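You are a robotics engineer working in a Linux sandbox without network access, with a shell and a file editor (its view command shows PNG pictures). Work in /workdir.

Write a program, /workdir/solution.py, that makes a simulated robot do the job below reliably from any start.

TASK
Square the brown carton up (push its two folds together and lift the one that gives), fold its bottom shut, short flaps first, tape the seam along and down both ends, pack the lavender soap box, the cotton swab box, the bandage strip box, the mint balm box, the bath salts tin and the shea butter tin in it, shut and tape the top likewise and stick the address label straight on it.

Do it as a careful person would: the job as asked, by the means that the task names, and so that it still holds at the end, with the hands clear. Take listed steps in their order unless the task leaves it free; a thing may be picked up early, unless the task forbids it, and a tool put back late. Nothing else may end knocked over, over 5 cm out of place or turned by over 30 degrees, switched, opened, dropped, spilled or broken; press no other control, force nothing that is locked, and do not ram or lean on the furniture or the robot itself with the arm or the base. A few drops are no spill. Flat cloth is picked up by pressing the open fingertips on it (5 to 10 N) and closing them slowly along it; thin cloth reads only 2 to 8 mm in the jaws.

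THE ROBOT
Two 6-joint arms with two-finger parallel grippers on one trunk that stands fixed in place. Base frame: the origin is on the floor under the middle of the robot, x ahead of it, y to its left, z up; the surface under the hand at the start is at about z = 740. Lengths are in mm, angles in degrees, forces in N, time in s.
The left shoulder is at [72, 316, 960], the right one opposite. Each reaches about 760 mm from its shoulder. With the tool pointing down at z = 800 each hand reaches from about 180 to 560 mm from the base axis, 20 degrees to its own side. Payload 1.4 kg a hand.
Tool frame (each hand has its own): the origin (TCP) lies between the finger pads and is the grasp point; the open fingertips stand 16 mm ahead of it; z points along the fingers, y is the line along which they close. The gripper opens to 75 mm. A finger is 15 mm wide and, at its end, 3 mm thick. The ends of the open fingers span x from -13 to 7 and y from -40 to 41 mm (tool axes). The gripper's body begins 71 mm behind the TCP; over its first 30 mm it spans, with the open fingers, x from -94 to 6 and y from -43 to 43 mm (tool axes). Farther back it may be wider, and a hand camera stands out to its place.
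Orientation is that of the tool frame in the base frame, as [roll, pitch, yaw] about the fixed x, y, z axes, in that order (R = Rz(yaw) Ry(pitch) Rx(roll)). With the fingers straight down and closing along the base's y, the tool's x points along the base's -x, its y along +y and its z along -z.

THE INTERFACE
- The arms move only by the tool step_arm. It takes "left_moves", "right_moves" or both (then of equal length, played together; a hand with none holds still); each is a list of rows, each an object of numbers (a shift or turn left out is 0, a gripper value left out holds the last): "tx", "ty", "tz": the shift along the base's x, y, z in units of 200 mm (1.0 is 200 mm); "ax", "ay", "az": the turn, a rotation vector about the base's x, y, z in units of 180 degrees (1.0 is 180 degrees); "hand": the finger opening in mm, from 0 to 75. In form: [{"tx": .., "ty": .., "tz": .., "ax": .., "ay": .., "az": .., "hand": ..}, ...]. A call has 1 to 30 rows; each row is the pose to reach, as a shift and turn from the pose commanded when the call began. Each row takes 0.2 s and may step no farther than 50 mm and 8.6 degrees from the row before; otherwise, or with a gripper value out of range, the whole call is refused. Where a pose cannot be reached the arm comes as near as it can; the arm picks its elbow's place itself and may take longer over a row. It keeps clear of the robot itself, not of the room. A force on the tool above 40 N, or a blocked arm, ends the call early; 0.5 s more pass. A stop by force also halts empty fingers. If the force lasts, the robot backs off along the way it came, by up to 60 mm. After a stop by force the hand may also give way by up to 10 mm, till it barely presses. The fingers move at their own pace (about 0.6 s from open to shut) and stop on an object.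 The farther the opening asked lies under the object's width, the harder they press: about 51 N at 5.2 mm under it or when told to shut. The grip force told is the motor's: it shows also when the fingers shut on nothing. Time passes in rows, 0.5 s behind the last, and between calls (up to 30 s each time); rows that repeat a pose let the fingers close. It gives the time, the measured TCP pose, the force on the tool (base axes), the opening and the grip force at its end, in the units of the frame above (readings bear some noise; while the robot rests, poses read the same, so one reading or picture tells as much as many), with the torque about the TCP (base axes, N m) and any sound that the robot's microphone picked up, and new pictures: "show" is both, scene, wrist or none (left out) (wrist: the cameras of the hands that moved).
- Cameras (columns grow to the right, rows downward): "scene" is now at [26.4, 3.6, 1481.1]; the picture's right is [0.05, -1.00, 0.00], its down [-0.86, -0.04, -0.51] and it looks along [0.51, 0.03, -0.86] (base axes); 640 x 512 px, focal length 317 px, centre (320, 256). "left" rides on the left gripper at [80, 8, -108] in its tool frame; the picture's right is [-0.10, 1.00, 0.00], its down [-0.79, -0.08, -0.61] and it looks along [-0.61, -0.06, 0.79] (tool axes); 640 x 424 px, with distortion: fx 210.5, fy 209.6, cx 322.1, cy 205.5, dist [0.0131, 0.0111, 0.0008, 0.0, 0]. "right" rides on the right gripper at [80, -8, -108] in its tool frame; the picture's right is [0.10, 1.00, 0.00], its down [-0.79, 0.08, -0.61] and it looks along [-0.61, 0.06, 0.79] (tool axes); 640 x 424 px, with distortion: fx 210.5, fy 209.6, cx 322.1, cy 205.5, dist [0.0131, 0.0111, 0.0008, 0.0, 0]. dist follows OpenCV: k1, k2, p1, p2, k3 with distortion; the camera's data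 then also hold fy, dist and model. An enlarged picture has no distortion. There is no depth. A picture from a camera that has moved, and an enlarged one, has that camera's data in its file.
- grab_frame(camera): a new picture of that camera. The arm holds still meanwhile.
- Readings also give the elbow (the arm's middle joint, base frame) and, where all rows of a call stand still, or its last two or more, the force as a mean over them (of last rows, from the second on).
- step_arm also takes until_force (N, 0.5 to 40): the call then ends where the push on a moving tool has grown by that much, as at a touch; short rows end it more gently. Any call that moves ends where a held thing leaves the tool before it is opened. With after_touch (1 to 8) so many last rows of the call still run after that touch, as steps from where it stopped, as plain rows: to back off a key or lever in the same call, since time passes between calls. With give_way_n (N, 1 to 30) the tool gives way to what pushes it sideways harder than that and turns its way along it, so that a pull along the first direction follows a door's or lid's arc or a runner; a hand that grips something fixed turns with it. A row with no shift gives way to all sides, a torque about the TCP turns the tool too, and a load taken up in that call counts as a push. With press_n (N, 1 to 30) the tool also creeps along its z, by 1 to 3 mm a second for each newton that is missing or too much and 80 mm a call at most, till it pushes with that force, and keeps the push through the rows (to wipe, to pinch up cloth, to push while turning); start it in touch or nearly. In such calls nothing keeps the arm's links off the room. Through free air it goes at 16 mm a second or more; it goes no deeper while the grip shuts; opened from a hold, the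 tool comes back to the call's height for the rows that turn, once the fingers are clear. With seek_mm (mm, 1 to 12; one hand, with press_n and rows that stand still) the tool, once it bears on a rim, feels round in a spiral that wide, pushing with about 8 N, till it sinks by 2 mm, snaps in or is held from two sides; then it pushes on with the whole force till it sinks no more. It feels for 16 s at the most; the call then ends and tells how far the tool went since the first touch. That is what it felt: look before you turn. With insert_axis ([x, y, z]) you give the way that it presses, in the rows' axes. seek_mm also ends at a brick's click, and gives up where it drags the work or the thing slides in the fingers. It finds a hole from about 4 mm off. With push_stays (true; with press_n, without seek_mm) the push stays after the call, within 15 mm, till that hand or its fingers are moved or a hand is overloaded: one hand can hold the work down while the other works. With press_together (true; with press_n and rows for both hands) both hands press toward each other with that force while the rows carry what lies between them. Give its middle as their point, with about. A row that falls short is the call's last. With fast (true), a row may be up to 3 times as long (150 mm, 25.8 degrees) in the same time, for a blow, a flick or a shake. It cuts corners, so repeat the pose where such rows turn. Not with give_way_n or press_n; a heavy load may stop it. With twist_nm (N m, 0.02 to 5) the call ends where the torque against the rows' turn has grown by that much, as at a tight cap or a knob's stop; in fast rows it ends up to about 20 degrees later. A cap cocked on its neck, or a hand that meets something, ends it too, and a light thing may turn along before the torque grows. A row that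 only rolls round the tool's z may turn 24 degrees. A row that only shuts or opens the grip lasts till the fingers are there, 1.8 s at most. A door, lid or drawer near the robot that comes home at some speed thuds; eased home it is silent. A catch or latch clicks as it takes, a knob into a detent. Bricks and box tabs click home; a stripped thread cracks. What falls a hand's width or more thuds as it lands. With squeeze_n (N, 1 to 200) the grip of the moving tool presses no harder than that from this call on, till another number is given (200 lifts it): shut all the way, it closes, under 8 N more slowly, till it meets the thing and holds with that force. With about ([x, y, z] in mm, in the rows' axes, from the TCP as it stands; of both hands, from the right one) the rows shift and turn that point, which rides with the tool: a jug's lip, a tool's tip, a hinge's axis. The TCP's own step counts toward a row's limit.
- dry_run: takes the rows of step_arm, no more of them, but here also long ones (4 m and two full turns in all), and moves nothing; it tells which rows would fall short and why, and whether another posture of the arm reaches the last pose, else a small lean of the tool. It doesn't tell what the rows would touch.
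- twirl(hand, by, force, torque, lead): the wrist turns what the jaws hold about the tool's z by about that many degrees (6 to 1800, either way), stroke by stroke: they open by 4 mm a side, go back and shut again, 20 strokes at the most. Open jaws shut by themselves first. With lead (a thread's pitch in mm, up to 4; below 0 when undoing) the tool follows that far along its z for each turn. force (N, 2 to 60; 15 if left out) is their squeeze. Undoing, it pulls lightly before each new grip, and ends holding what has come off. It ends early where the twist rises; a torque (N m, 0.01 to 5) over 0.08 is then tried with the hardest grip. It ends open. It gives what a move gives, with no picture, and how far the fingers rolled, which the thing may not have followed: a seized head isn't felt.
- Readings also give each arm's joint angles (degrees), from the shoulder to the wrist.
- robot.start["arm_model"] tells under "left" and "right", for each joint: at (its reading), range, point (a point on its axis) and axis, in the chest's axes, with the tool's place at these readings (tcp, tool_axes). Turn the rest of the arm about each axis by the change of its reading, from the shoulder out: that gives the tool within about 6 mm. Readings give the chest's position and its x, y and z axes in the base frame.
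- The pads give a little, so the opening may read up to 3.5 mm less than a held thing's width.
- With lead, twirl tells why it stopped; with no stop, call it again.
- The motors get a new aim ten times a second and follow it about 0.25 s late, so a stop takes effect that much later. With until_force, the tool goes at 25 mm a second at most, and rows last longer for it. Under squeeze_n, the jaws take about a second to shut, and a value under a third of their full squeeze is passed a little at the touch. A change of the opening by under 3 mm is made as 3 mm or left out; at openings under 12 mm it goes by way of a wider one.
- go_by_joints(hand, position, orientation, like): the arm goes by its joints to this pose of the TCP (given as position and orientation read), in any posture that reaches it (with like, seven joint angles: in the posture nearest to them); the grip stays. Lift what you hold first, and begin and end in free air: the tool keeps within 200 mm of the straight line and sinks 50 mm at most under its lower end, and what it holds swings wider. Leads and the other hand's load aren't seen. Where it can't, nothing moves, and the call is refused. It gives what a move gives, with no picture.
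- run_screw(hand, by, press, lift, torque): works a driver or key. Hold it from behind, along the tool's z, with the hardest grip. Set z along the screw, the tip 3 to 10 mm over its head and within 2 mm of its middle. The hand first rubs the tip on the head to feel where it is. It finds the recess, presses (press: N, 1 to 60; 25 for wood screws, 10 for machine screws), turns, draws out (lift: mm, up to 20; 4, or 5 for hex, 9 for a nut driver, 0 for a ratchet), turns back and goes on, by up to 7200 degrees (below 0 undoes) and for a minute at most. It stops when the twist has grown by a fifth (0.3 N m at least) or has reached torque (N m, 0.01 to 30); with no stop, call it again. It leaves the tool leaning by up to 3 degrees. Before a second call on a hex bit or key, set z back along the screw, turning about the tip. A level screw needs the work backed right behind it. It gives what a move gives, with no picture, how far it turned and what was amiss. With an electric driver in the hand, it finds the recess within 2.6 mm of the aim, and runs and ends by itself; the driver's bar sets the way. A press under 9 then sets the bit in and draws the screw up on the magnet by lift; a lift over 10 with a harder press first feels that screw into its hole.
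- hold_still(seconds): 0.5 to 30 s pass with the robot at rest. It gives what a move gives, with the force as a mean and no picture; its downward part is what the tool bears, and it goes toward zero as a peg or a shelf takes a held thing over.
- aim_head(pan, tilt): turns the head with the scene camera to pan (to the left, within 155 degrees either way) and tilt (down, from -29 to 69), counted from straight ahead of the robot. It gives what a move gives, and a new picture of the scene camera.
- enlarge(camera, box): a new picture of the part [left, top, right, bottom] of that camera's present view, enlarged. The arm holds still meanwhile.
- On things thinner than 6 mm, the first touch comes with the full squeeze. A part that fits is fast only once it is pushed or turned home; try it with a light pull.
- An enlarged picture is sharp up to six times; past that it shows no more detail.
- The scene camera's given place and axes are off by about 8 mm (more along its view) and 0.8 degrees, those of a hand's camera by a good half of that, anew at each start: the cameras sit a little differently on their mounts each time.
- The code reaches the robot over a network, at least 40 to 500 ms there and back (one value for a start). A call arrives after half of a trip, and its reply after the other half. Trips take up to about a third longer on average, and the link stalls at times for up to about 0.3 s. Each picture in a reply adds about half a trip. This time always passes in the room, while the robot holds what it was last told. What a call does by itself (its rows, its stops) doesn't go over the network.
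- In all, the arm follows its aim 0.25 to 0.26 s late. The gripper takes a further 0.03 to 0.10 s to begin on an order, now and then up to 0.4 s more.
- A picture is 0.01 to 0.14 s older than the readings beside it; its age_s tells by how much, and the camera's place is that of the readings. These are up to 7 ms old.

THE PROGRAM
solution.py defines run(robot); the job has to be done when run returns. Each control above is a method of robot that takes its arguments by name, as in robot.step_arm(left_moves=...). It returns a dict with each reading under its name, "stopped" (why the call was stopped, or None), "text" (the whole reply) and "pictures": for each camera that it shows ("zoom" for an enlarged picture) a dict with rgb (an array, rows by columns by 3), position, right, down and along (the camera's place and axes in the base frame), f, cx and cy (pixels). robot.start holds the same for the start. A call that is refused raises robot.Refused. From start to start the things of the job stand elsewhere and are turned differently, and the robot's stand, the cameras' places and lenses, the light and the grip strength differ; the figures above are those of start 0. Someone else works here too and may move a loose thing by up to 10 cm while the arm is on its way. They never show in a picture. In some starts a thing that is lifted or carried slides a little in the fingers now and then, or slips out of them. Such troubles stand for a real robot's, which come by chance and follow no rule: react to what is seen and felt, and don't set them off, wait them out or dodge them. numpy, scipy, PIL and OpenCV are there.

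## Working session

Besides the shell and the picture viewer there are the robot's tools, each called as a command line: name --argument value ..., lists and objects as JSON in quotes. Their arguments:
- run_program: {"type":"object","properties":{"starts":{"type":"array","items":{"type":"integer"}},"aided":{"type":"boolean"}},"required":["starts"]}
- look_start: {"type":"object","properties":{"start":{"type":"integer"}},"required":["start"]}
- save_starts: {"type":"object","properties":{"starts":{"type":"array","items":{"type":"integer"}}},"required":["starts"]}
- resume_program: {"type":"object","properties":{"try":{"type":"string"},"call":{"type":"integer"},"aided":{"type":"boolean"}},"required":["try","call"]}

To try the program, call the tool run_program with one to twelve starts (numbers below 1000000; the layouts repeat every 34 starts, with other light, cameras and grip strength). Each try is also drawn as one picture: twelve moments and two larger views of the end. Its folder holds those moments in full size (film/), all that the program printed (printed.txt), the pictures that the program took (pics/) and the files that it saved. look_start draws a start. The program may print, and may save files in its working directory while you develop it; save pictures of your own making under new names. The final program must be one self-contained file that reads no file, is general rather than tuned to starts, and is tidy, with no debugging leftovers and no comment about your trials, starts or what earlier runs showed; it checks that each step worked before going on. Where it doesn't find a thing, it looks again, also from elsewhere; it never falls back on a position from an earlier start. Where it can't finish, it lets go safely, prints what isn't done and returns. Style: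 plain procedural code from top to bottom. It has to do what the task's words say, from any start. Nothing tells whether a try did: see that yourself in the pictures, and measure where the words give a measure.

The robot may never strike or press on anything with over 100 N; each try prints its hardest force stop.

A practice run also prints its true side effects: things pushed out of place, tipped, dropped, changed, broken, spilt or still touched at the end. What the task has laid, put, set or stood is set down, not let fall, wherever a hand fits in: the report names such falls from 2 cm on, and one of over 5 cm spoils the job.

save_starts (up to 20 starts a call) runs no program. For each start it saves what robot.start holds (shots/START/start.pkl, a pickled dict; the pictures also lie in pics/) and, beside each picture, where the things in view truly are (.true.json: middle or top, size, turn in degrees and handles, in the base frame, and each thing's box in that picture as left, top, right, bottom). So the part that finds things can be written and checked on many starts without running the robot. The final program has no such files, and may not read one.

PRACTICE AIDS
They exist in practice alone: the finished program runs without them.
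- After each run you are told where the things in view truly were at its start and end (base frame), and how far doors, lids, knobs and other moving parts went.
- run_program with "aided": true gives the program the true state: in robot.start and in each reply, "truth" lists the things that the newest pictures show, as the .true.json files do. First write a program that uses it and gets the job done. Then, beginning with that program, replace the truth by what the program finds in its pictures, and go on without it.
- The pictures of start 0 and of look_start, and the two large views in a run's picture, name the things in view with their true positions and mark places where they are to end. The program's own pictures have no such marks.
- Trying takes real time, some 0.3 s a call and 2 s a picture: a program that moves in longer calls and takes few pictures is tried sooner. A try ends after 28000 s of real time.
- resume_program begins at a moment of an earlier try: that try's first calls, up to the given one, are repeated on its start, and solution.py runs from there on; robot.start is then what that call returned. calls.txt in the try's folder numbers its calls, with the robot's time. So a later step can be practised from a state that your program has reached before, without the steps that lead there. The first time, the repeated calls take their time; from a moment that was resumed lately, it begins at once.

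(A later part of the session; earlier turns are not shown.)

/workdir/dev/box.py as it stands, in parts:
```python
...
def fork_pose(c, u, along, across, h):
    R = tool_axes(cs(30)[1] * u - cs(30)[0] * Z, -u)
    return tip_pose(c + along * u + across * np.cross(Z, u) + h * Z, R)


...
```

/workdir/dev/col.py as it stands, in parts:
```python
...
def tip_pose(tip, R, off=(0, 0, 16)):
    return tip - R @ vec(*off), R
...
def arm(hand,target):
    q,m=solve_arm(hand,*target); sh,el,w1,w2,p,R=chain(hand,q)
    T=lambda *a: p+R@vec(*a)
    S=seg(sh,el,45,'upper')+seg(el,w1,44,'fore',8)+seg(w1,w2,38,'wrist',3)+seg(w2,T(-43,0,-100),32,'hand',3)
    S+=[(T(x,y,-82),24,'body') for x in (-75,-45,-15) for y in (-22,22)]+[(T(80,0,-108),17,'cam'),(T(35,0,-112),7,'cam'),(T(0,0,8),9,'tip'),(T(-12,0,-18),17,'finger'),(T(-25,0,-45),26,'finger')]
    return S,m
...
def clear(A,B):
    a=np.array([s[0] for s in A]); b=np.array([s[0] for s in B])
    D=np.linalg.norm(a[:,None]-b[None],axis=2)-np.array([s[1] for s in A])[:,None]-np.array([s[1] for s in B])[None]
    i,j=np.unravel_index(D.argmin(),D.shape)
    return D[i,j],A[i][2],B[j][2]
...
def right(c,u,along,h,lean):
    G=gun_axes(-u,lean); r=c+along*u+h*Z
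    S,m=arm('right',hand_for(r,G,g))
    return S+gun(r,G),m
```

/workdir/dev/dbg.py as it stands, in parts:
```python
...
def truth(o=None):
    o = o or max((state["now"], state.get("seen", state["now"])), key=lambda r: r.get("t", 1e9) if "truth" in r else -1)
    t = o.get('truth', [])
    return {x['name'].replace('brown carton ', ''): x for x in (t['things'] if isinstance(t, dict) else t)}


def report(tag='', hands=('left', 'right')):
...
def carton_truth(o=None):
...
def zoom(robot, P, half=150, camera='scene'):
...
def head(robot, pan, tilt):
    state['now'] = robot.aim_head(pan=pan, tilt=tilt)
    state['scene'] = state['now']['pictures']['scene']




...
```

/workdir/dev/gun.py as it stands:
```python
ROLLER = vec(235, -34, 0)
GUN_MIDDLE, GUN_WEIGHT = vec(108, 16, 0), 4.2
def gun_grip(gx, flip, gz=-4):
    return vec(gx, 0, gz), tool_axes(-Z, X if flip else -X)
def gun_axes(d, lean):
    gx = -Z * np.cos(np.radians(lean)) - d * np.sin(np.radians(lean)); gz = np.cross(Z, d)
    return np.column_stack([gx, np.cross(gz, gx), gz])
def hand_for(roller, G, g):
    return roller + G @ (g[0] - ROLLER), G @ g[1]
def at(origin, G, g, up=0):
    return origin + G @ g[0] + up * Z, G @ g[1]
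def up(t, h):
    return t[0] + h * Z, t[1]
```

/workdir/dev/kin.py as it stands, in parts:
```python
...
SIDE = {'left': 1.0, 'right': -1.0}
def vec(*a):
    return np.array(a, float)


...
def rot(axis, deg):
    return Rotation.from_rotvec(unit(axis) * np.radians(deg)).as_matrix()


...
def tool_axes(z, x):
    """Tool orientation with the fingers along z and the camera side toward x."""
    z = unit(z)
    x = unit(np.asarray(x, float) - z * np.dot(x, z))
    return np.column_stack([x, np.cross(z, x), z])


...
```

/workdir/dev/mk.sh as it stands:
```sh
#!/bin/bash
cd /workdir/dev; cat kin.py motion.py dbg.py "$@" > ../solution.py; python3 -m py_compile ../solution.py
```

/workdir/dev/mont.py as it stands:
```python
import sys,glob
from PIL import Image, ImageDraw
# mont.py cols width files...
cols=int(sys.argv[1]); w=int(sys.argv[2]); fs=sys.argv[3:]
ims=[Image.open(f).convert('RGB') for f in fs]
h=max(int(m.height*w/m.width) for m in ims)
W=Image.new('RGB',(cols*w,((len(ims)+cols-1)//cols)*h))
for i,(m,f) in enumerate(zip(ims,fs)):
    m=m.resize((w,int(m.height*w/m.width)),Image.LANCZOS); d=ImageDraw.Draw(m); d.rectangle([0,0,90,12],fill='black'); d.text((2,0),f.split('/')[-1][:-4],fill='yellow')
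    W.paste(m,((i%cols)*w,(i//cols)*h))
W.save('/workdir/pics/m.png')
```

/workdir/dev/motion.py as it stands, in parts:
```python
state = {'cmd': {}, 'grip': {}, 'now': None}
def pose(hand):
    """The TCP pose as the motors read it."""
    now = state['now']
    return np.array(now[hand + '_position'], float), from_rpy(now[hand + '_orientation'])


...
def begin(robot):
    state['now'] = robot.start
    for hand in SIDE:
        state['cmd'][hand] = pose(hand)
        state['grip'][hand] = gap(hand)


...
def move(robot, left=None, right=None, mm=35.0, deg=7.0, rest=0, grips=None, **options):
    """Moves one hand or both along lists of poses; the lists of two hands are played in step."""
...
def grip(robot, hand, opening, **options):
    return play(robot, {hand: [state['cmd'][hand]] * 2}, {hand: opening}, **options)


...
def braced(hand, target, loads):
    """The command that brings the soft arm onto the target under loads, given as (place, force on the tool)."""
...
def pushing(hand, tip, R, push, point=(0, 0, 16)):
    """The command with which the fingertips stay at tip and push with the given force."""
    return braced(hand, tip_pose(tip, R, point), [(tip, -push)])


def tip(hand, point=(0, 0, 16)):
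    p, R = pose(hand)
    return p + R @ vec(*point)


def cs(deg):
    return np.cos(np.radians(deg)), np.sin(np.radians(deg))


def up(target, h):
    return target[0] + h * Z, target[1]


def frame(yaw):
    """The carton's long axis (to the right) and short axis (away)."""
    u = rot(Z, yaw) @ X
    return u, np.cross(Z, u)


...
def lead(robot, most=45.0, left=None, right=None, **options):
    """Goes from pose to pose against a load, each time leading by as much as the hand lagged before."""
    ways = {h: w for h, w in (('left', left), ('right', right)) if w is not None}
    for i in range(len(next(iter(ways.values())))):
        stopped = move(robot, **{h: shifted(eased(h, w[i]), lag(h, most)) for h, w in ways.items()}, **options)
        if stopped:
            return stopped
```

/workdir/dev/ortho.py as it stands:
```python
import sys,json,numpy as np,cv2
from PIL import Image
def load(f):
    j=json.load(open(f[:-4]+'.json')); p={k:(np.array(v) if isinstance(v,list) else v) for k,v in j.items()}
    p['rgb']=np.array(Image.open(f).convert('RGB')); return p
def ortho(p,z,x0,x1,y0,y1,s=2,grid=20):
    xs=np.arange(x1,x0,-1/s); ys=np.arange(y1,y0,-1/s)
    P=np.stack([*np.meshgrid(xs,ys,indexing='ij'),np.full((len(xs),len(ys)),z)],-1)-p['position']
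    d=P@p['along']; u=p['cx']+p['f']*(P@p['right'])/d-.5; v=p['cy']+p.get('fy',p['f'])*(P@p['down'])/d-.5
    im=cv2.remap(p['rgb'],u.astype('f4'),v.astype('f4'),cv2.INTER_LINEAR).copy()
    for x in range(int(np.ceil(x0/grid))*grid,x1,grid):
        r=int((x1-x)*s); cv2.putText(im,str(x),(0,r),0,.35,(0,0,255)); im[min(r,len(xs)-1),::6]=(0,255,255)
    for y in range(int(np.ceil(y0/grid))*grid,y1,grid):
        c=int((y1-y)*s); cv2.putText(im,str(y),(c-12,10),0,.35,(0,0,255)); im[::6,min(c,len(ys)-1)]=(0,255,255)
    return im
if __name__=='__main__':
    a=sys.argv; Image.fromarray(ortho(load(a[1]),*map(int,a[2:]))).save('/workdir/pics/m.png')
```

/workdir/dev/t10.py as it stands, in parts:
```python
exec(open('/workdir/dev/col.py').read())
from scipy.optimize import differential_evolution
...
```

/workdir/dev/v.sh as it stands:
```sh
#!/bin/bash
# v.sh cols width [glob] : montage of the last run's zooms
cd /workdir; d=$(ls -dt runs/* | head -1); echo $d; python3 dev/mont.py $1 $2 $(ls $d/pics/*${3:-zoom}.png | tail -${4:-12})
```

View /workdir/pics/m.png

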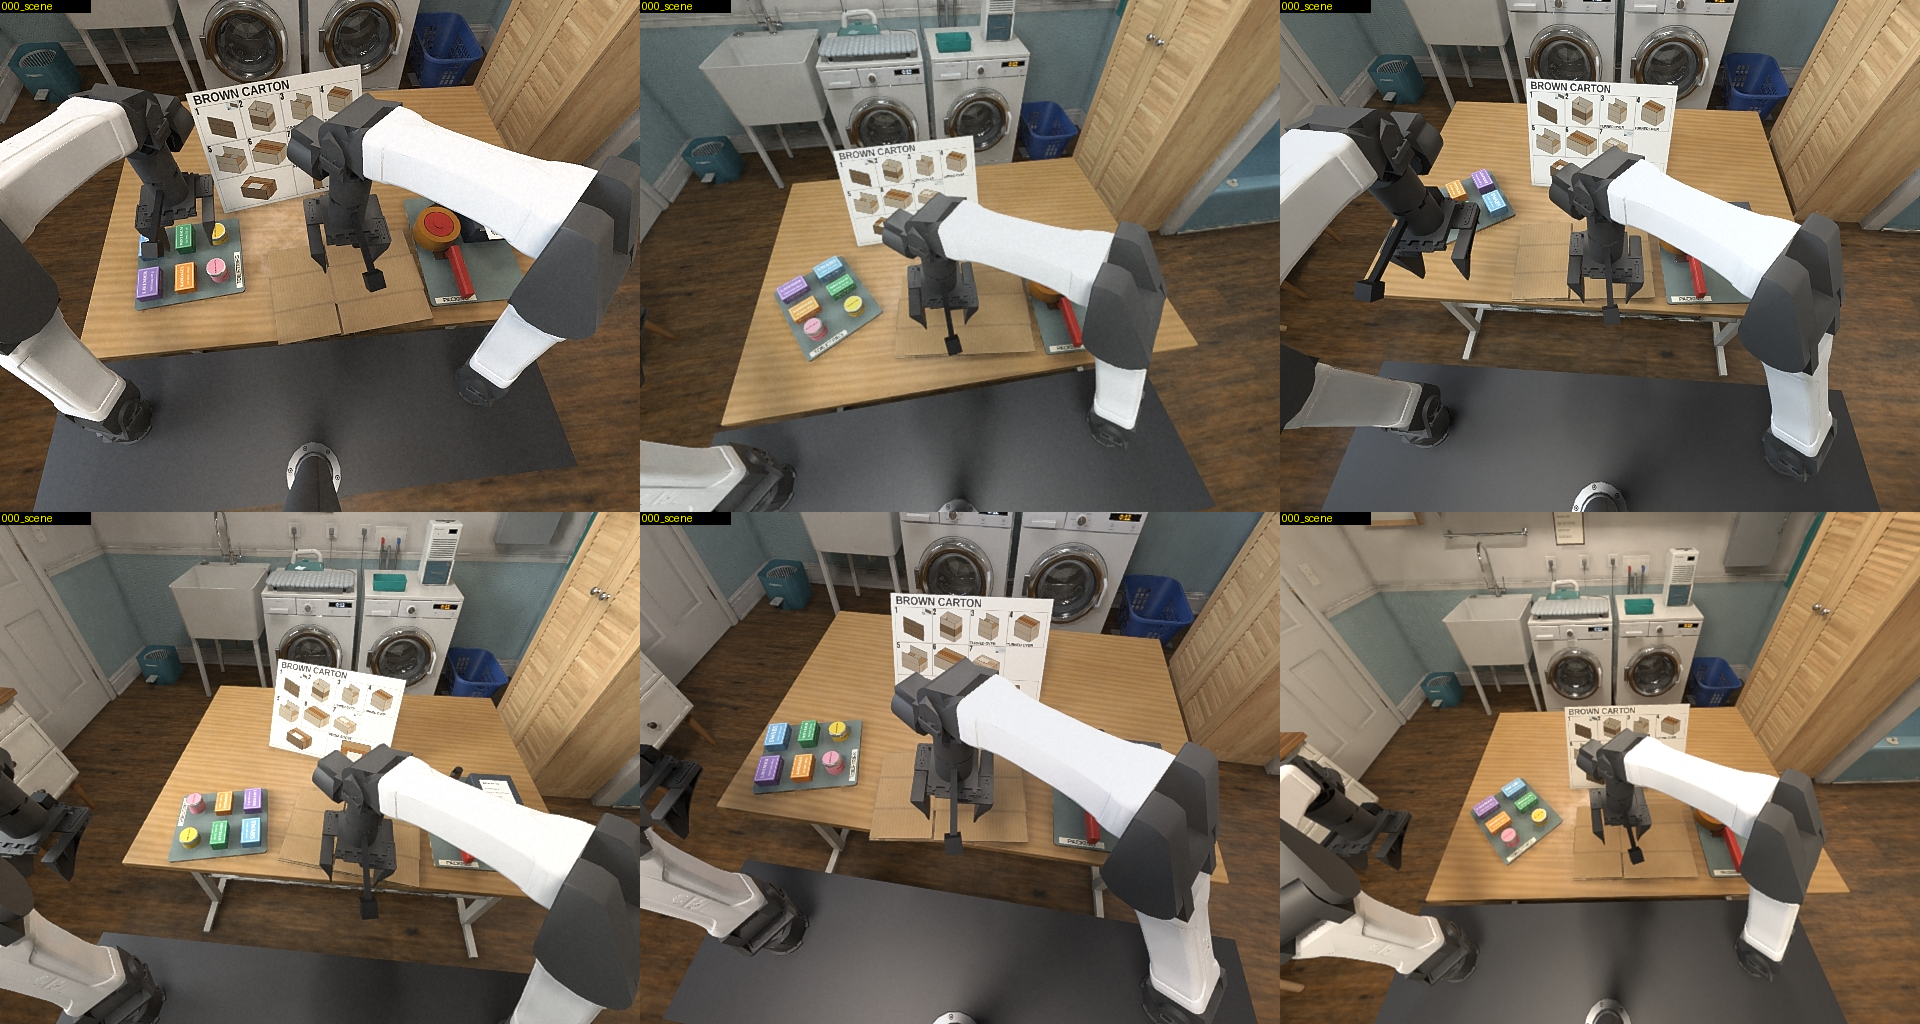

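```bash
cd /workdir; cat > dev/t11.py <<'EOF'
import sys,json,glob; sys.path.insert(0,'/workdir/dev')
from ortho import *
ims=[]
for s in (25,19,15,22,2,6,13,3,5,10,0,32):
    p=load(f'/workdir/shots/{s}/pics/000_scene.png')
    im=ortho(p,740,150,800,-450,400,s=0.56,grid=100); cv2.putText(im,str(s),(200,340),0,1,(255,0,0),2); ims.append(im)
Image.fromarray(np.vstack([np.hstack(ims[i:i+4]) for i in range(0,12,4)])).save('/workdir/pics/m.png')
EOF
python3 dev/t11.py
```

```text
(no output)
```

View /workdir/pics/m.png

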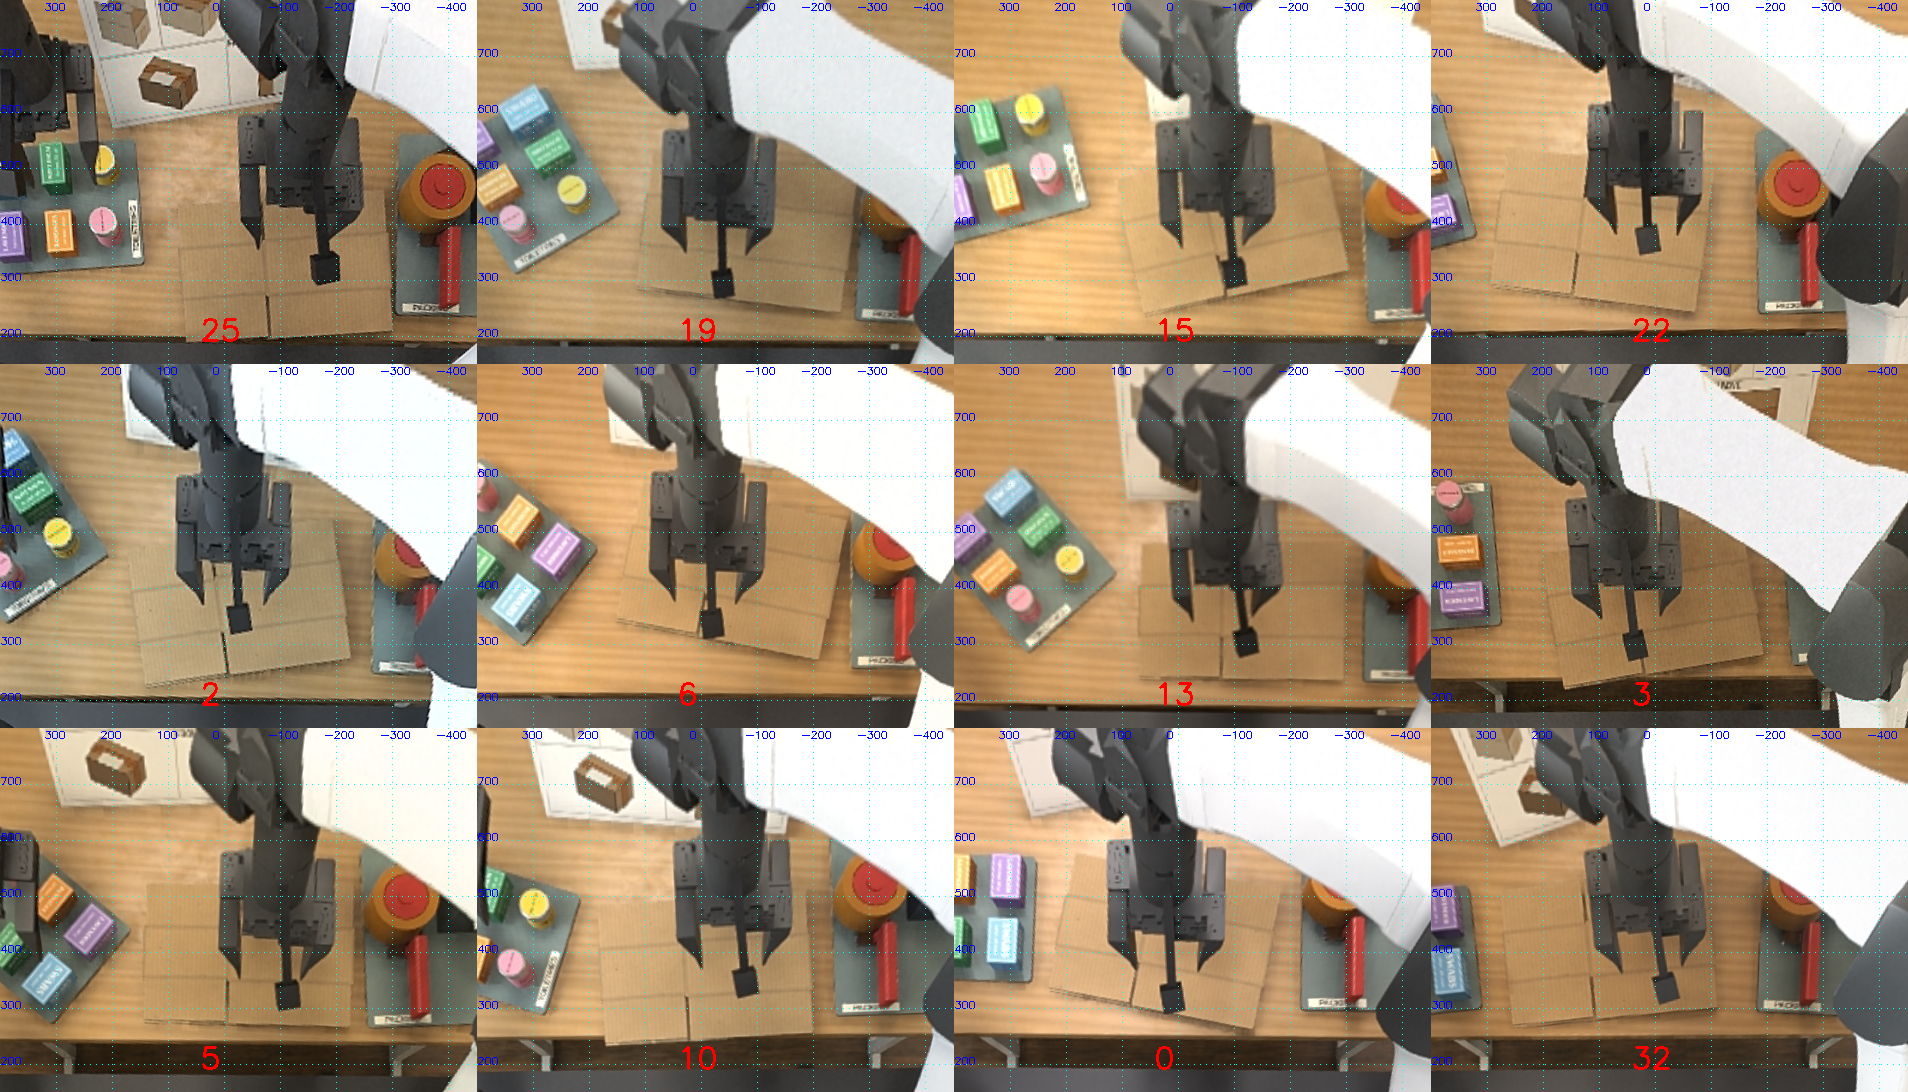

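```bash
cd /workdir
cd dev; cat > t12.py <<'EOF'
exec(open('/workdir/dev/col.py').read())
import itertools
def slant(lean,az,s=-1):
    d=rot(Z,az)@X; return tool_axes(cs(lean)[1]*d-cs(lean)[0]*Z,s*d)
K=((0,7,5),(-30,7,20),(-60,7,35),(-90,8,45),(-116,10,54),(-126,-16,54),(-126,-50,52),(-126,-50,32))
spots=((405,-30,914),(470,-30,914),(470,25,914),(405,-30,840),(470,25,840),(490,25,914))
for yw in (-38,-32):
  u=rot(Z,yw)@X; v=np.cross(Z,u)
  Rs={c:[s for k in K for s in right(vec(*c),u,*k)[0]] for c in spots}
  print([min(round(right(vec(*c),u,*k)[1]) for k in K) for c in spots])
  res=[]
  for al,lean,az,s in itertools.product((-40,0),(35,45,55),(-125,-110,-95,-80),(1,-1)):
    o=[]
    for c in spots:
        S,m=arm('left',tip_pose(vec(*c)+al*u+62*v,slant(lean,az,s)))
        cl=clear(S,Rs[c]); o.append((round(cl[0]),round(m),cl[1][:3]+cl[2][:3]))
    res.append((min(min(a,3*b) for a,b,_ in o),al,lean,az,s,o))
  for r in sorted(res)[::-1][:5]: print(yw,r)
EOF
python3 t12.py
```

```text
[25, 25, 30, 4, 14, 30]
-38 (6, -40, 55, -80, -1, [(21, 44, 'bodrol'), (21, 42, 'bodrol'), (9, 38, 'forhan'), (21, 44, 'bodrol'), (21, 38, 'bodrol'), (6, 38, 'forhan')])
-38 (-3, -40, 45, -80, -1, [(10, 53, 'bodrol'), (10, 51, 'bodrol'), (2, 47, 'forhan'), (10, 53, 'bodrol'), (10, 48, 'bodrol'), (-3, 44, 'forhan')])
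-38 (-6, -40, 55, -95, 1, [(31, 15, 'tiprol'), (31, 18, 'tiprol'), (-6, 30, 'upphan'), (31, 15, 'tiprol'), (3, 30, 'upphan'), (-4, 28, 'upphan')])
-38 (-9, -40, 45, -95, 1, [(30, 14, 'tiprol'), (29, 17, 'upphan'), (-9, 27, 'upphan'), (30, 14, 'tiprol'), (4, 27, 'upphan'), (-8, 26, 'upphan')])
-38 (-10, 0, 55, -95, 1, [(30, 11, 'tiprol'), (24, 14, 'upphan'), (-10, 25, 'upphan'), (30, 11, 'tiprol'), (-9, 25, 'upphan'), (-10, 24, 'upphan')])
[23, 23, 27, -1, 9, 27]
-32 (25, -40, 55, -80, -1, [(25, 44, 'bodrol'), (25, 42, 'bodrol'), (25, 38, 'bodrol'), (25, 44, 'bodrol'), (25, 38, 'bodrol'), (25, 38, 'bodrol')])
-32 (23, -40, 55, -95, 1, [(31, 14, 'tiprol'), (31, 18, 'tiprol'), (24, 30, 'upphan'), (31, 14, 'tiprol'), (28, 30, 'upphan'), (23, 30, 'upphan')])
-32 (19, 0, 55, -95, 1, [(30, 11, 'tiprol'), (30, 15, 'tiprol'), (22, 26, 'upphan'), (30, 11, 'tiprol'), (19, 26, 'upphan'), (20, 26, 'upphan')])
-32 (19, -40, 45, -95, 1, [(31, 14, 'tiprol'), (31, 17, 'tiprol'), (19, 27, 'upphan'), (31, 14, 'tiprol'), (27, 27, 'upphan'), (19, 27, 'upphan')])
-32 (15, 0, 45, -95, 1, [(29, 12, 'tiprol'), (29, 15, 'tiprol'), (15, 24, 'upphan'), (29, 12, 'tiprol'), (17, 24, 'upphan'), (15, 23, 'upphan')])
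```

```bash
cd /workdir/dev; cat >> motion.py <<'EOF'


def slant(lean, az):
    """Fingers that lean from straight down toward the bearing az, the camera behind them."""
    d = rot(Z, az) @ X
    return tool_axes(cs(lean)[1] * d - cs(lean)[0] * Z, -d)


def bear_down(robot, presses, rounds=2):
    """Presses fingertips on a level face; presses gives (place, tool axes, force) for each hand. Returns the places as felt."""
    places = {h: p for h, (p, _, _) in presses.items()}
    for _ in range(rounds):
        move(robot, **{h: pushing(h, places[h], R, -f * Z) for h, (_, R, f) in presses.items()}, mm=7, rest=1)
        places = {h: vec(*p[:2], tip(h)[2]) for h, p in places.items()}
    return places
EOF
cat > tape.py <<'EOF'
def fork_axes(yaw):
    return slant(30, yaw)


def turn_shut(robot, box, goal, press):
    """Slides and turns the shut carton under the fingertips of both hands. The left ones are on it already."""
    (c0, yaw0), (c1, yaw1) = box, goal
    u, v = frame(yaw0)
    spot, R = c0 + 78 * u - 25 * v, slant(28, 25)
    move(robot, right=[tip_pose(spot + 60 * Z, R), tip_pose(spot + 12 * Z, R)], grips={'right': 0})
    start = bear_down(robot, {'right': (spot, R, press)})
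    start['left'] = tip('left')
    axes = {'left': pose('left')[1], 'right': R}
    extra = {h: np.zeros(3) for h in SIDE}
    for t in (0.15, 0.35, 0.55, 0.75, 0.9, 1, 1):
        turn = rot(Z, (yaw1 - yaw0) * t)
        aims = {h: c0 + (c1 - c0) * t + turn @ (start[h] - c0) for h in SIDE}
        move(robot, **{h: pushing(h, aims[h], turn @ axes[h] if h == 'left' else R, extra[h] - press * Z) for h in SIDE}, mm=8, deg=3)
        for h in SIDE:
            extra[h] = extra[h] + 0.3 * (aims[h] - tip(h)) * (1, 1, 0)
            extra[h] *= min(1, 0.8 * press / np.linalg.norm(extra[h]))
        report(f'turn {t} {extra["left"].round(0)} {extra["right"].round(0)}')
    move(robot, left=pushing('left', tip('left'), turn @ axes['left'], -(press + 4) * Z), right=tip_pose(tip('right'), R), mm=8)
    move(robot, right=up(state['cmd']['right'], 70), mm=15)


def fetch_gun(robot, handle, yaw, rest):
    G, G2 = rot(Z, yaw), rot(Z, -90)
    g = gun_grip(25, False)
    move(robot, right=[at(handle, G, g, 200), at(handle, G, g, 50)], grips={'right': 50})
    move(robot, right=at(handle, G, g), mm=12)
    grip(robot, 'right', 0, squeeze_n=200)
    move(robot, right=at(handle, G, g, 110), mm=15)
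    move(robot, right=at(rest, G2, g, 110), mm=15, deg=5, rest=2)
    move(robot, right=at(rest, G2, g, 2), mm=10, rest=2); see('down', rest - 100 * Y)
    grip(robot, 'right', 50)
    g2 = gun_grip(52, True)
    move(robot, right=[at(rest, G2, g, 70), at(rest, G2, g2, 70)])
    move(robot, right=at(rest, G2, g2), mm=12)
    grip(robot, 'right', 0); see('gripped', rest - 100 * Y)
    move(robot, right=at(rest, G2, g2, 190), mm=15, rest=2)


def tape_seam(robot, box):
    c, yaw = box
    u, v = frame(yaw)
    g = gun_grip(60, True)

    def roller():
        p, R = pose('right'); G = R @ g[1].T
        r = p + G @ (ROLLER - g[0]) - c
        return vec(r @ u, r @ v, r[2], np.degrees(np.arctan2(G[:, 0] @ u, -G[2, 0])))

    def H(along, h, lean, fu=0, fz=0):
        r, G = c + along * u + h * Z, gun_axes(-u, lean)
        return braced('right', hand_for(r, G, g), [(r + G @ (GUN_MIDDLE - ROLLER), -GUN_WEIGHT * Z), (r, fu * u + fz * Z)])

    def go(*way, mm=8, rest=1, tag=None):
        move(robot, right=[H(*w) for w in way], mm=mm, deg=3, rest=rest)
        print('   roller', way[-1], roller().round(0), state['now'].get('heard'), state['now']['stopped'])
        if tag: see(tag, c + way[-1][0] * u, 150)
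    move(robot, right=H(180, 20, 0), mm=20, deg=5)
    go((150, -55, 0), mm=15)
    go((126, -55, 0))
    go((124, -55, 0, 7), tag='wall')
    go((122, -22, 0, 7, -2))
    go((122, -14, 0, 3, -2), (122, 4, 0, 2, -2), (110, 12, 0, 1, 0), (100, 8, 0, 1, 0))
    go((100, 7, 0, 0, 9))
    go((5, 7, 5, 1, 9), tag='mid')
    spot, R = c - 40 * u + 63 * v, slant(55, -82)
    here = tip('left')
    move(robot, left=[tip_pose(here + 25 * Z, pose('left')[1]), tip_pose(c - 90 * u + 60 * v + 35 * Z, slant(45, -65)), tip_pose(spot + 12 * Z, R)], grips={'left': 0}, mm=20)
    bear_down(robot, {'left': (spot, R, 22)}); see('hold', c, 250)
    go((-30, 7, 20, 1, 9), (-60, 7, 35, 1, 9), (-90, 7, 48, 1, 9), (-106, 7, 54, 1, 9), tag='edge')
    go((-112, 7, 54, 1, 2), (-124, 4, 54, 0, 1), (-128, -10, 54, 0, 1), (-126, -16, 54, 0, 1), tag='round')
    go((-126, -16, 54, -7, 0), tag='last wall')
    go((-126, -50, 52, -7, 2), tag='down')
    for lean in (44, 37, 30, 23):
        go((-126, -50, lean, -5, 0))
    go((-170, -50, 35), tag='off')
    go((-190, 40, 35), mm=20)
    see('done', c - 110 * u, 130)
EOF
cat > e17.py <<'EOF'
ROBOT = []
def see(tag, P, half=200):
    report(tag); zoom(ROBOT[0], P, half); carton_truth()
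def where(z=914):
    c = truth()['brown carton']; u, v = frame(c['yaw']); return vec(*c['centre'][:2], z) + 77 * v, c['yaw']
def run(robot):
    begin(robot); ROBOT.append(robot)
    state['cmd']['left'] = fork_pose(vec(466, -54, 912), frame(-63)[0], -85, 0, -9)
    head(robot, 0, 58)
    label = vec(430, -498, 824)
    turn_shut(robot, where(), (vec(425, -30, 914), -37), 14)
    see('turned', vec(425, -30, 900)); print(where())
    fetch_gun(robot, vec(310, -389, 778), 0, vec(288, -335, 778))
    see('gun', vec(425, -30, 900))
    tape_seam(robot, where())
EOF
./mk.sh box.py gun.py tape.py e17.py; grep -h "tape gun" -A12 ../shots/25/pics/000_scene.true.json | tr -d ' \n' | cut -c1-400
```

```text
(no output)
```

resume_program --try "050_start25" --call 104 --aided true

```text
start 25: the program ran to its end; ended at 304 s after 59 calls; force stops 1, the hardest at 46 N; side effects: cp gun is still touched; picture: runs/051_start25/film.png
truly, at the start (base frame, mm): brown carton middle [318.0, -38.0, 742.0], turned -85.0 degrees; lavender soap box middle [360.0, 359.0, 763.0], turned 5.0 degrees; brown carton inside top [276.0, -41.0, 818.0], turned -85.0 degrees; cotton swab box middle [470.0, 369.0, 764.0], turned 5.0 degrees; bandage strip box middle [368.0, 275.0, 762.0], turned 5.0 degrees; mint balm box middle [477.0, 285.0, 766.0], turned 5.0 degrees; bath salts tin middle [375.0, 195.0, 773.0], turned 5.0 degrees; shea butter tin middle [485.0, 205.0, 766.0], turned 5.0 degrees; address label middle [430.0, -498.0, 824.0], turned -90.0 degrees; toiletries work board middle [423.0, 275.0, 744.0], turned 5.0 degrees; brown carton front bottom flap middle [232.0, -45.0, 742.0], turned to 0.0 degrees (shut 90.0, open 0.0); brown carton left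 bottom flap middle [233.0, -10.0, 748.0], turned to 0.0 degrees (shut 90.0, open 0.0); brown carton left wall middle [315.0, -3.0, 748.0], turned to 2.0 degrees (shut 90.0, open 0.0); brown carton back bottom flap middle [244.0, -194.0, 751.0], turned to 0.0 degrees (shut 90.0, open 0.0); brown carton back wall middle [330.0, -187.0, 751.0], turned to 178.0 degrees (shut 90.0, open 0.0); brown carton front top flap middle [404.0, -31.0, 742.0], turned to 0.0 degrees (shut 90.0, open 0.0)
truly, at the end (base frame, mm): brown carton middle [472.0, -51.0, 742.0], turned -119.0 degrees; lavender soap box middle [360.0, 361.0, 763.0], turned 6.0 degrees; cotton swab box middle [470.0, 372.0, 764.0], turned 6.0 degrees; bandage strip box middle [369.0, 276.0, 762.0], turned 6.0 degrees; mint balm box middle [478.0, 287.0, 766.0], turned 5.0 degrees; address label middle [430.0, -498.0, 824.0], turned -90.0 degrees; red tape gun middle [338.0, 111.0, 1077.0], turned -65.0 degrees; brown carton left bottom flap middle [467.0, 36.0, 819.0], turned to 86.5 degrees (shut 90.0, open 0.0); brown carton left wall middle [527.0, 46.0, 819.0], turned to 89.9 degrees (shut 90.0, open 0.0); brown carton back bottom flap middle [406.0, -14.0, 868.0], turned to 45.4 degrees (shut 90.0, open 0.0); brown carton back wall middle [472.0, -51.0, 895.0], turned to 90.1 degrees (shut 90.0, open 0.0); brown carton front bottom flap middle [405.0, -13.0, 767.0], turned to 41.7 degrees (shut 90.0, open 0.0); toiletries work board middle [424.0, 277.0, 744.0], turned 6.0 degrees; brown carton right bottom flap middle [395.0, -92.0, 819.0], turned to 86.5 degrees (shut 90.0, open 0.0); brown carton back top flap middle [547.0, -93.0, 895.0], turned to 1.1 degrees (shut 90.0, open 0.0); brown carton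 front top flap middle [547.0, -93.0, 746.0], turned to 6.3 degrees (shut 90.0, open 0.0)
truly, parts that move: brown carton front bottom flap turns from 90 (shut) to 0 (open) degrees: 0 at the start, -1.5 to 90.4 on the way, 41.7 at the end; brown carton left bottom flap turns from 90 (shut) to 0 (open) degrees: 0 at the start, 0 to 102.7 on the way, 86.5 at the end; brown carton left wall turns from 90 (shut) to 0 (open) degrees: 2 at the start, 2 to 92.5 on the way, 89.9 at the end; brown carton back bottom flap turns from 90 (shut) to 0 (open) degrees: 0 at the start, -4.4 to 90.3 on the way, 45.4 at the end; brown carton back wall turns from 90 (shut) to 0 (open) degrees: 178 at the start, 87.5 to 178 on the way, 90.1 at the end; brown carton front top flap turns from 90 (shut) to 0 (open) degrees: 0 at the start, 0 to 6.9 on the way, 6.3 at the end; brown carton right bottom flap turns from 90 (shut) to 0 (open) degrees: 74.8 at the start, 74.8 to 106.7 on the way, 86.5 at the end; brown carton right wall turns from 90 (shut) to 0 (open) degrees: 87.4 at the start, 87.4 to 90.7 on the way, 90.7 at the end
. -4.  0.] g22 STOP stopped in row 4 (left hand): the force on the tool passed its limit at 46 N (the readings are from after the stop); the commanded pose is now the measured one
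   T: c[456.0, 4.0, 863.0] y-93.0 t90 sz[220.0, 96.0, 4.0] lw=92 lbf=89 fbf=55 ltf=1 rbf=89 bbf=53 
   roller (-106, 7, 54, 1, 9) [-55. -30. -22.  58.] None None
[285.1] edge | l p[455. 122. 884.] e[ 3.  3. -6.] a[ 2. -1.  0.] F[-0.  0.  1.] g0 | r p[ 336.  124. 1012.] e[ 26. -44. -23.] a[ -5. -10. -10.] F[-1. -5. -3.] g22
   T: c[471.0, -29.0, 785.0] y-127.0 t24 sz[220.0, 96.0, 4.0] lbf=87 fbf=42 lw=89 bbf=42 rbf=87 
   roller (-126, -16, 54, 0, 1) [-58. -19.  -2.  63.] None None
[287.7] round | l p[455. 122. 884.] e[ 3.  3. -6.] a[ 2. -1.  0.] F[-1.  1.  2.] g0 | r p[ 329.  137. 1021.] e[ 27. -43. -20.] a[ -4. -10. -11.] F[-0.  0. -2.] g22
   T: c[469.0, -42.0, 742.0] y-122.0 t0 sz[220.0, 96.0, 4.0] lbf=87 lw=89 bbf=44 bw=91 fbf=42 ltf=1 
   roller (-126, -16, 54, -7, 0) [-18. -42.  16.  71.] None None
[289.7] last wall | l p[455. 122. 884.] e[ 3.  3. -6.] a[ 2. -1.  0.] F[-1.  0.  1.] g0 | r p[ 346.  113. 1018.] e[ 27. -44. -20.] a[ -4. -11.  -9.] F[ 1.  1. -4.] g22
   T: c[469.0, -42.0, 742.0] y-122.0 t0 sz[220.0, 96.0, 4.0] lbf=87 lw=89 bbf=44 bw=91 fbf=42 ltf=1 
   roller (-126, -50, 52, -7, 2) [-12. -44. -10.  72.] None None
[291.9] down | l p[455. 122. 884.] e[ 3.  3. -6.] a[ 2. -1.  0.] F[-0.  0. -0.] g0 | r p[349. 110. 989.] e[ 27. -44. -12.] a[ -7. -13. -10.] F[-0.  2.  1.] g22
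   T: c[469.0, -42.0, 742.0] y-122.0 t0 sz[220.0, 96.0, 4.0] lbf=87 lw=89 bbf=44 bw=91 fbf=42 ltf=1 
   roller (-126, -50, 44, -5, 0) [-10. -37.  -8.  64.] None None
   roller (-126, -50, 37, -5, 0) [ -4. -32.  -7.  57.] None None
   roller (-126, -50, 30, -5, 0) [  3. -28.  -6.  51.] None None
   roller (-126, -50, 23, -5, 0) [ 11. -21.  -4.  45.] None None
   roller (-170, -50, 35) [-96. -17. -38.  44.] None None
[301.8] off | l p[456. 122. 884.] e[ 4.  2. -6.] a[ 2. -1.  0.] F[-0. -0.  0.] g0 | r p[ 332.  132. 1025.] e[ 26. -44. -19.] a[ -6.  -7. -13.] F[-1. -4. -3.] g22
   T: c[472.0, -51.0, 742.0] y-119.0 t0 sz[220.0, 96.0, 4.0] lbf=86 lw=90 bbf=45 bw=90 fbf=42 ltf=2 
   roller (-190, 40, 35) [-108.  -25.   41.   48.] None None
[304.0] done | l p[456. 122. 884.] e[ 4.  2. -6.] a[ 2. -1.  0.] F[-1. -0.  0.] g0 | r p[ 318.  149. 1096.] e[ 26. -41. -38.] a[-12.  -8. -12.] F[ -0.  -0. -12.] g22
   T: c[472.0, -51.0, 742.0] y-119.0 t0 sz[220.0, 96.0, 4.0] lbf=86 lw=90 bbf=45 bw=90 fbf=42 ltf=2
```

```bash
cd /workdir; dev/v.sh 4 480 zoom 13
```

```text
runs/051_start25
```

View /workdir/pics/m.png

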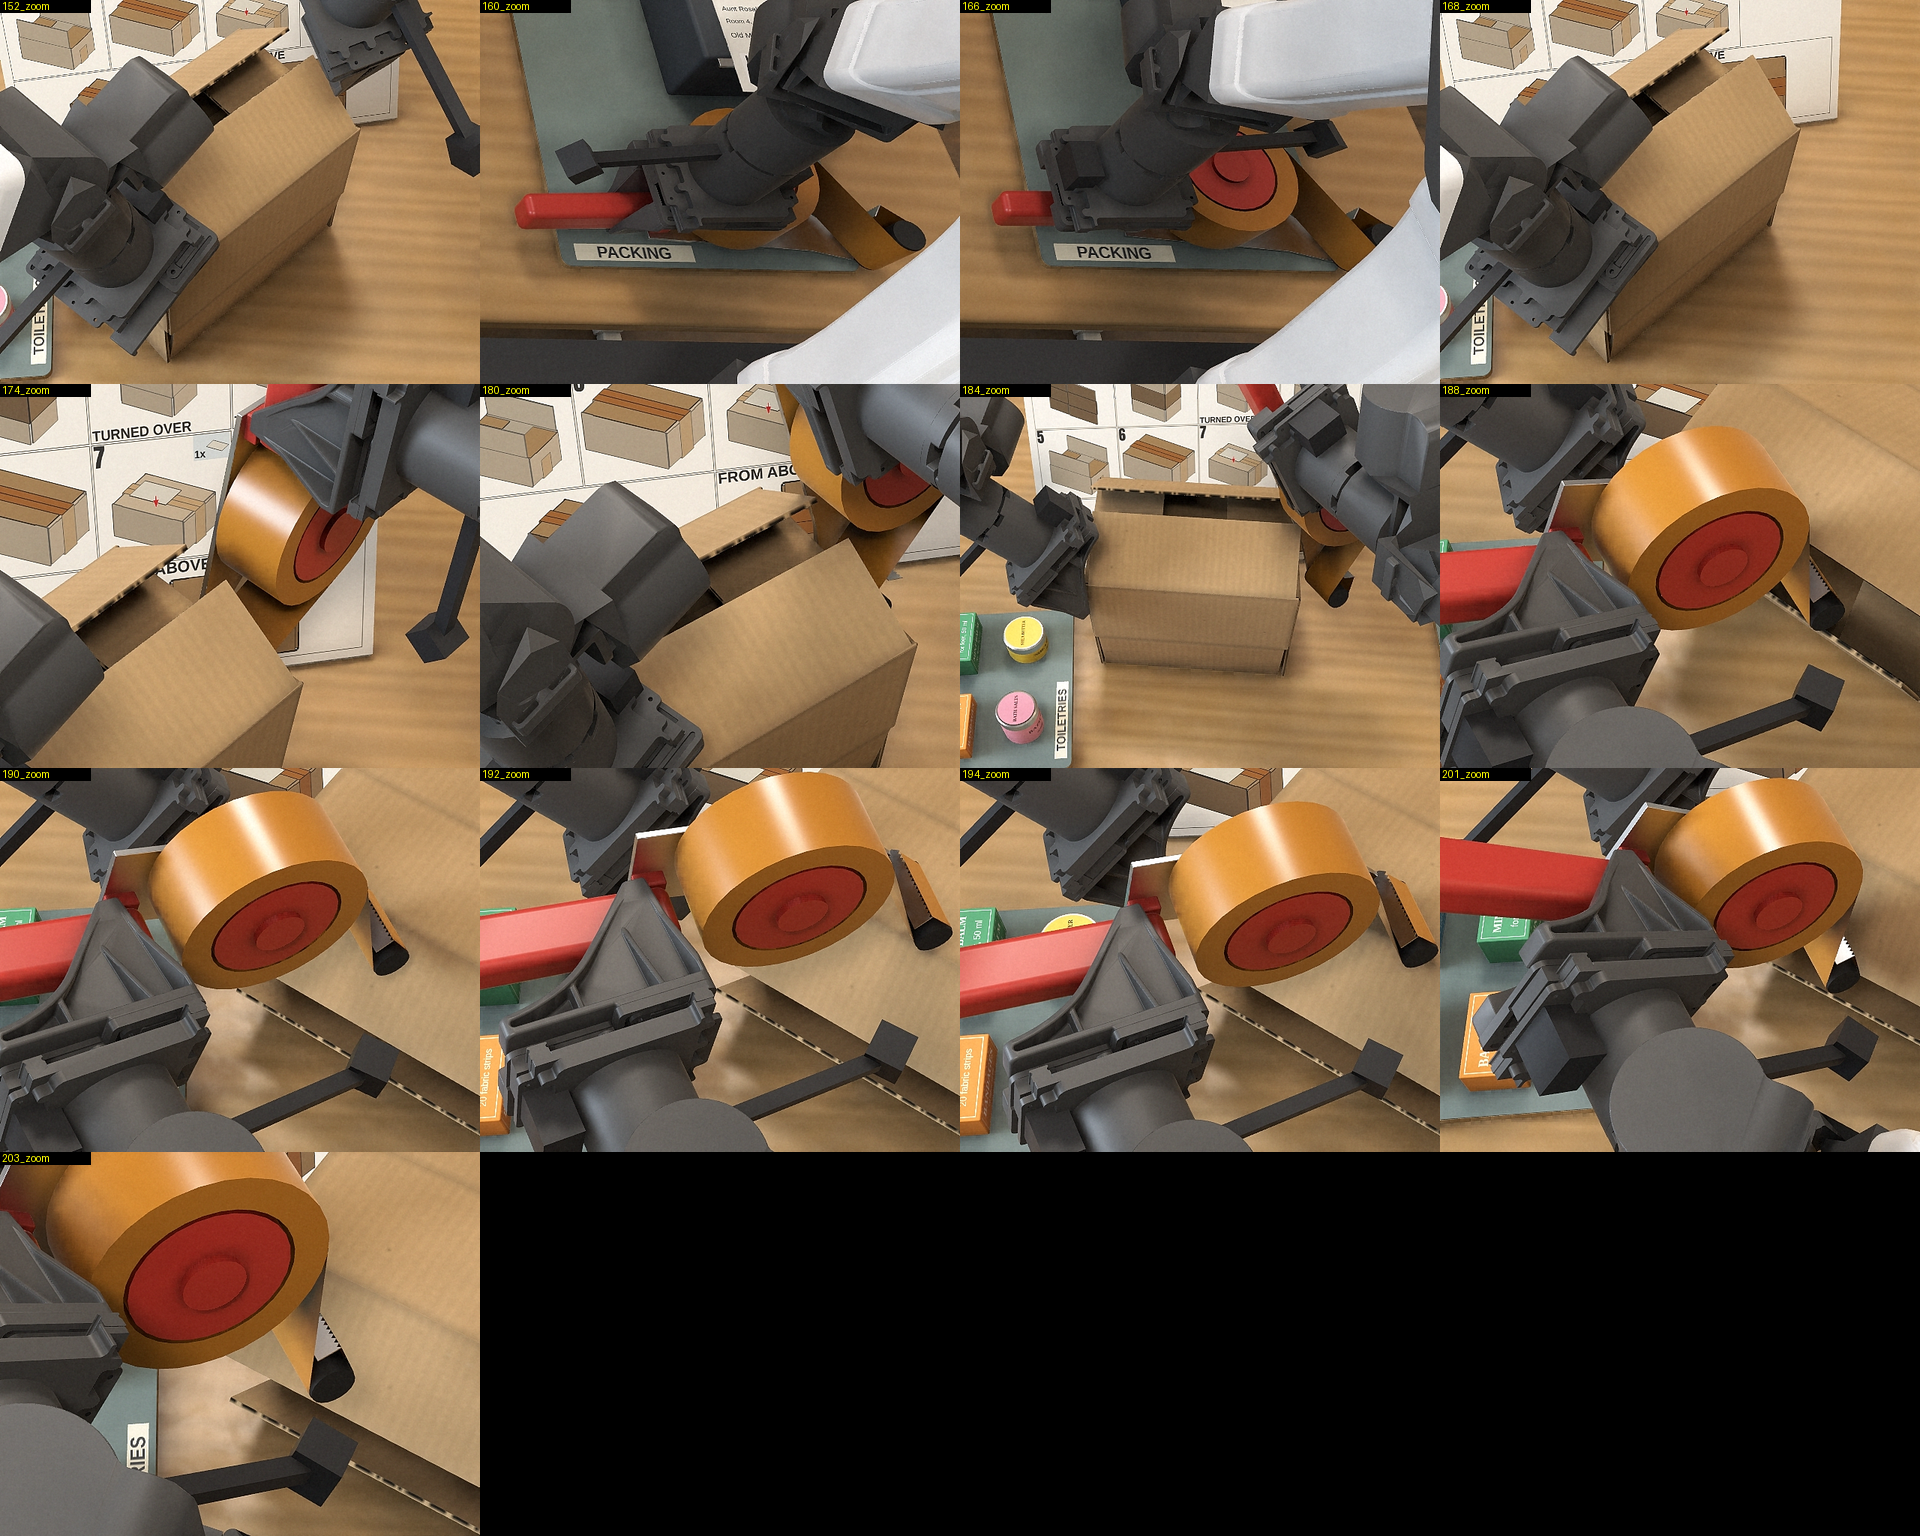

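```bash
cd /workdir; head -14 runs/051_start25/printed.txt | cut -c1-250
```

```text
[200.5] turn 0.15 [-2. -0.  0.] [1. 2. 0.] | l p[421.  32. 933.] e[ 26. -17.  21.] a[-5. -7. -1.] F[ 3.  3. 19.] g50 | r p[ 484. -130.  928.] e[20.  5. 19.] a[ 2. -6. -0.] F[-2. -1. 22.] g0
[201.9] turn 0.35 [-5. -0.  0.] [2. 5. 0.] | l p[412.  30. 934.] e[ 40. -18.  23.] a[ -5. -10.   0.] F[ 7.  2. 15.] g50 | r p[ 479. -131.  929.] e[14. -7. 17.] a[-2. -5. -1.] F[-3. -4. 24.] g0
[203.4] turn 0.55 [-8. -1.  0.] [2. 9. 0.] | l p[394.  30. 932.] e[ 53. -20.  24.] a[ -5. -13.   2.] F[10.  2. 14.] g50 | r p[ 478. -126.  929.] e[ 12. -22.  13.] a[-5. -4. -1.] F[-2. -8. 22.] g0
[204.9] turn 0.75 [-5. -1.  0.] [-1.  6.  0.] | l p[361.  29. 927.] e[ 46. -21.  21.] a[ -5. -11.   3.] F[ 8.  3. 21.] g50 | r p[ 482. -100.  928.] e[ 21. -16.   9.] a[-4. -5. -2.] F[-1. -7.  8.] g0
[206.2] turn 0.9 [-0. -3.  0.] [-4.  4.  0.] | l p[344.  33. 922.] e[ 27. -13.  13.] a[-3. -7. -0.] F[ 2. -0.  9.] g50 | r p[478. -96. 928.] e[35. -6. 15.] a[-1. -9. -1.] F[ 8. -4. 12.] g0
[207.4] turn 1 [ 9. -7.  0.] [-6.  2.  0.] | l p[323.  39. 912.] e[-8.  5. -3.] a[ 1.  2. -0.] F[ 1. -1.  1.] g50 | r p[471. -93. 927.] e[45.  4. 19.] a[  1. -11.  -1.] F[ 7. -2. 13.] g0
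[209.3] turn 1 [ 9. -7.  0.] [-6.  2.  0.] | l p[343.  36. 920.] e[-26.  22. -14.] a[ 6.  6. -0.] F[-5.  5.  1.] g50 | r p[ 467. -101.  926.] e[50.  6. 21.] a[  2. -13.  -1.] F[ 7. -2. 16.] g0
[214.0] turned | l p[315.  62. 897.] e[ 1. -1.  1.] a[-0. -0. -0.] F[ 1. -2. -0.] g50 | r p[ 468. -102.  996.] e[ 1. -1. -0.] a[-0. -0. -1.] F[-3. -2. -2.] g0
   T: c[415.0, -56.0, 864.0] y-46.0 t90 sz[220.0, 96.0, 4.0] lw=88 fbf=53 lbf=89 rbf=89 ltf=1 bbf=52 rw=88 
(array([470.38916463,  -2.51130547, 914.        ]), -46.0)
[231.0] down | l p[315.  62. 897.] e[ 1. -0.  1.] a[ 0.  0. -0.] F[ 0. -0. -1.] g50 | r p[ 284. -360.  777.] e[-4.  0.  1.] a[ 1.  1. -0.] F[-2.  2.  3.] g22
   T: c[415.0, -56.0, 864.0] y-46.0 t90 sz[220.0, 96.0, 4.0] lw=88 lbf=89 ltf=1 fbf=53 ftf=7 
[242.0] gripped | l p[315.  62. 897.] e[ 1. -0.  1.] a[ 0.  0. -0.] F[ 1. -1. -0.] g50 | r p[ 284. -388.  774.] e[-4. -1.  0.] a[-0.  0. -1.] F[-1.  0.  1.] g22
   T: c[415.0, -56.0, 864.0] y-46.0 t90 sz[220.0, 96.0, 4.0] lw=88 lbf=89 ltf=1 fbf=53 ftf=7 
```

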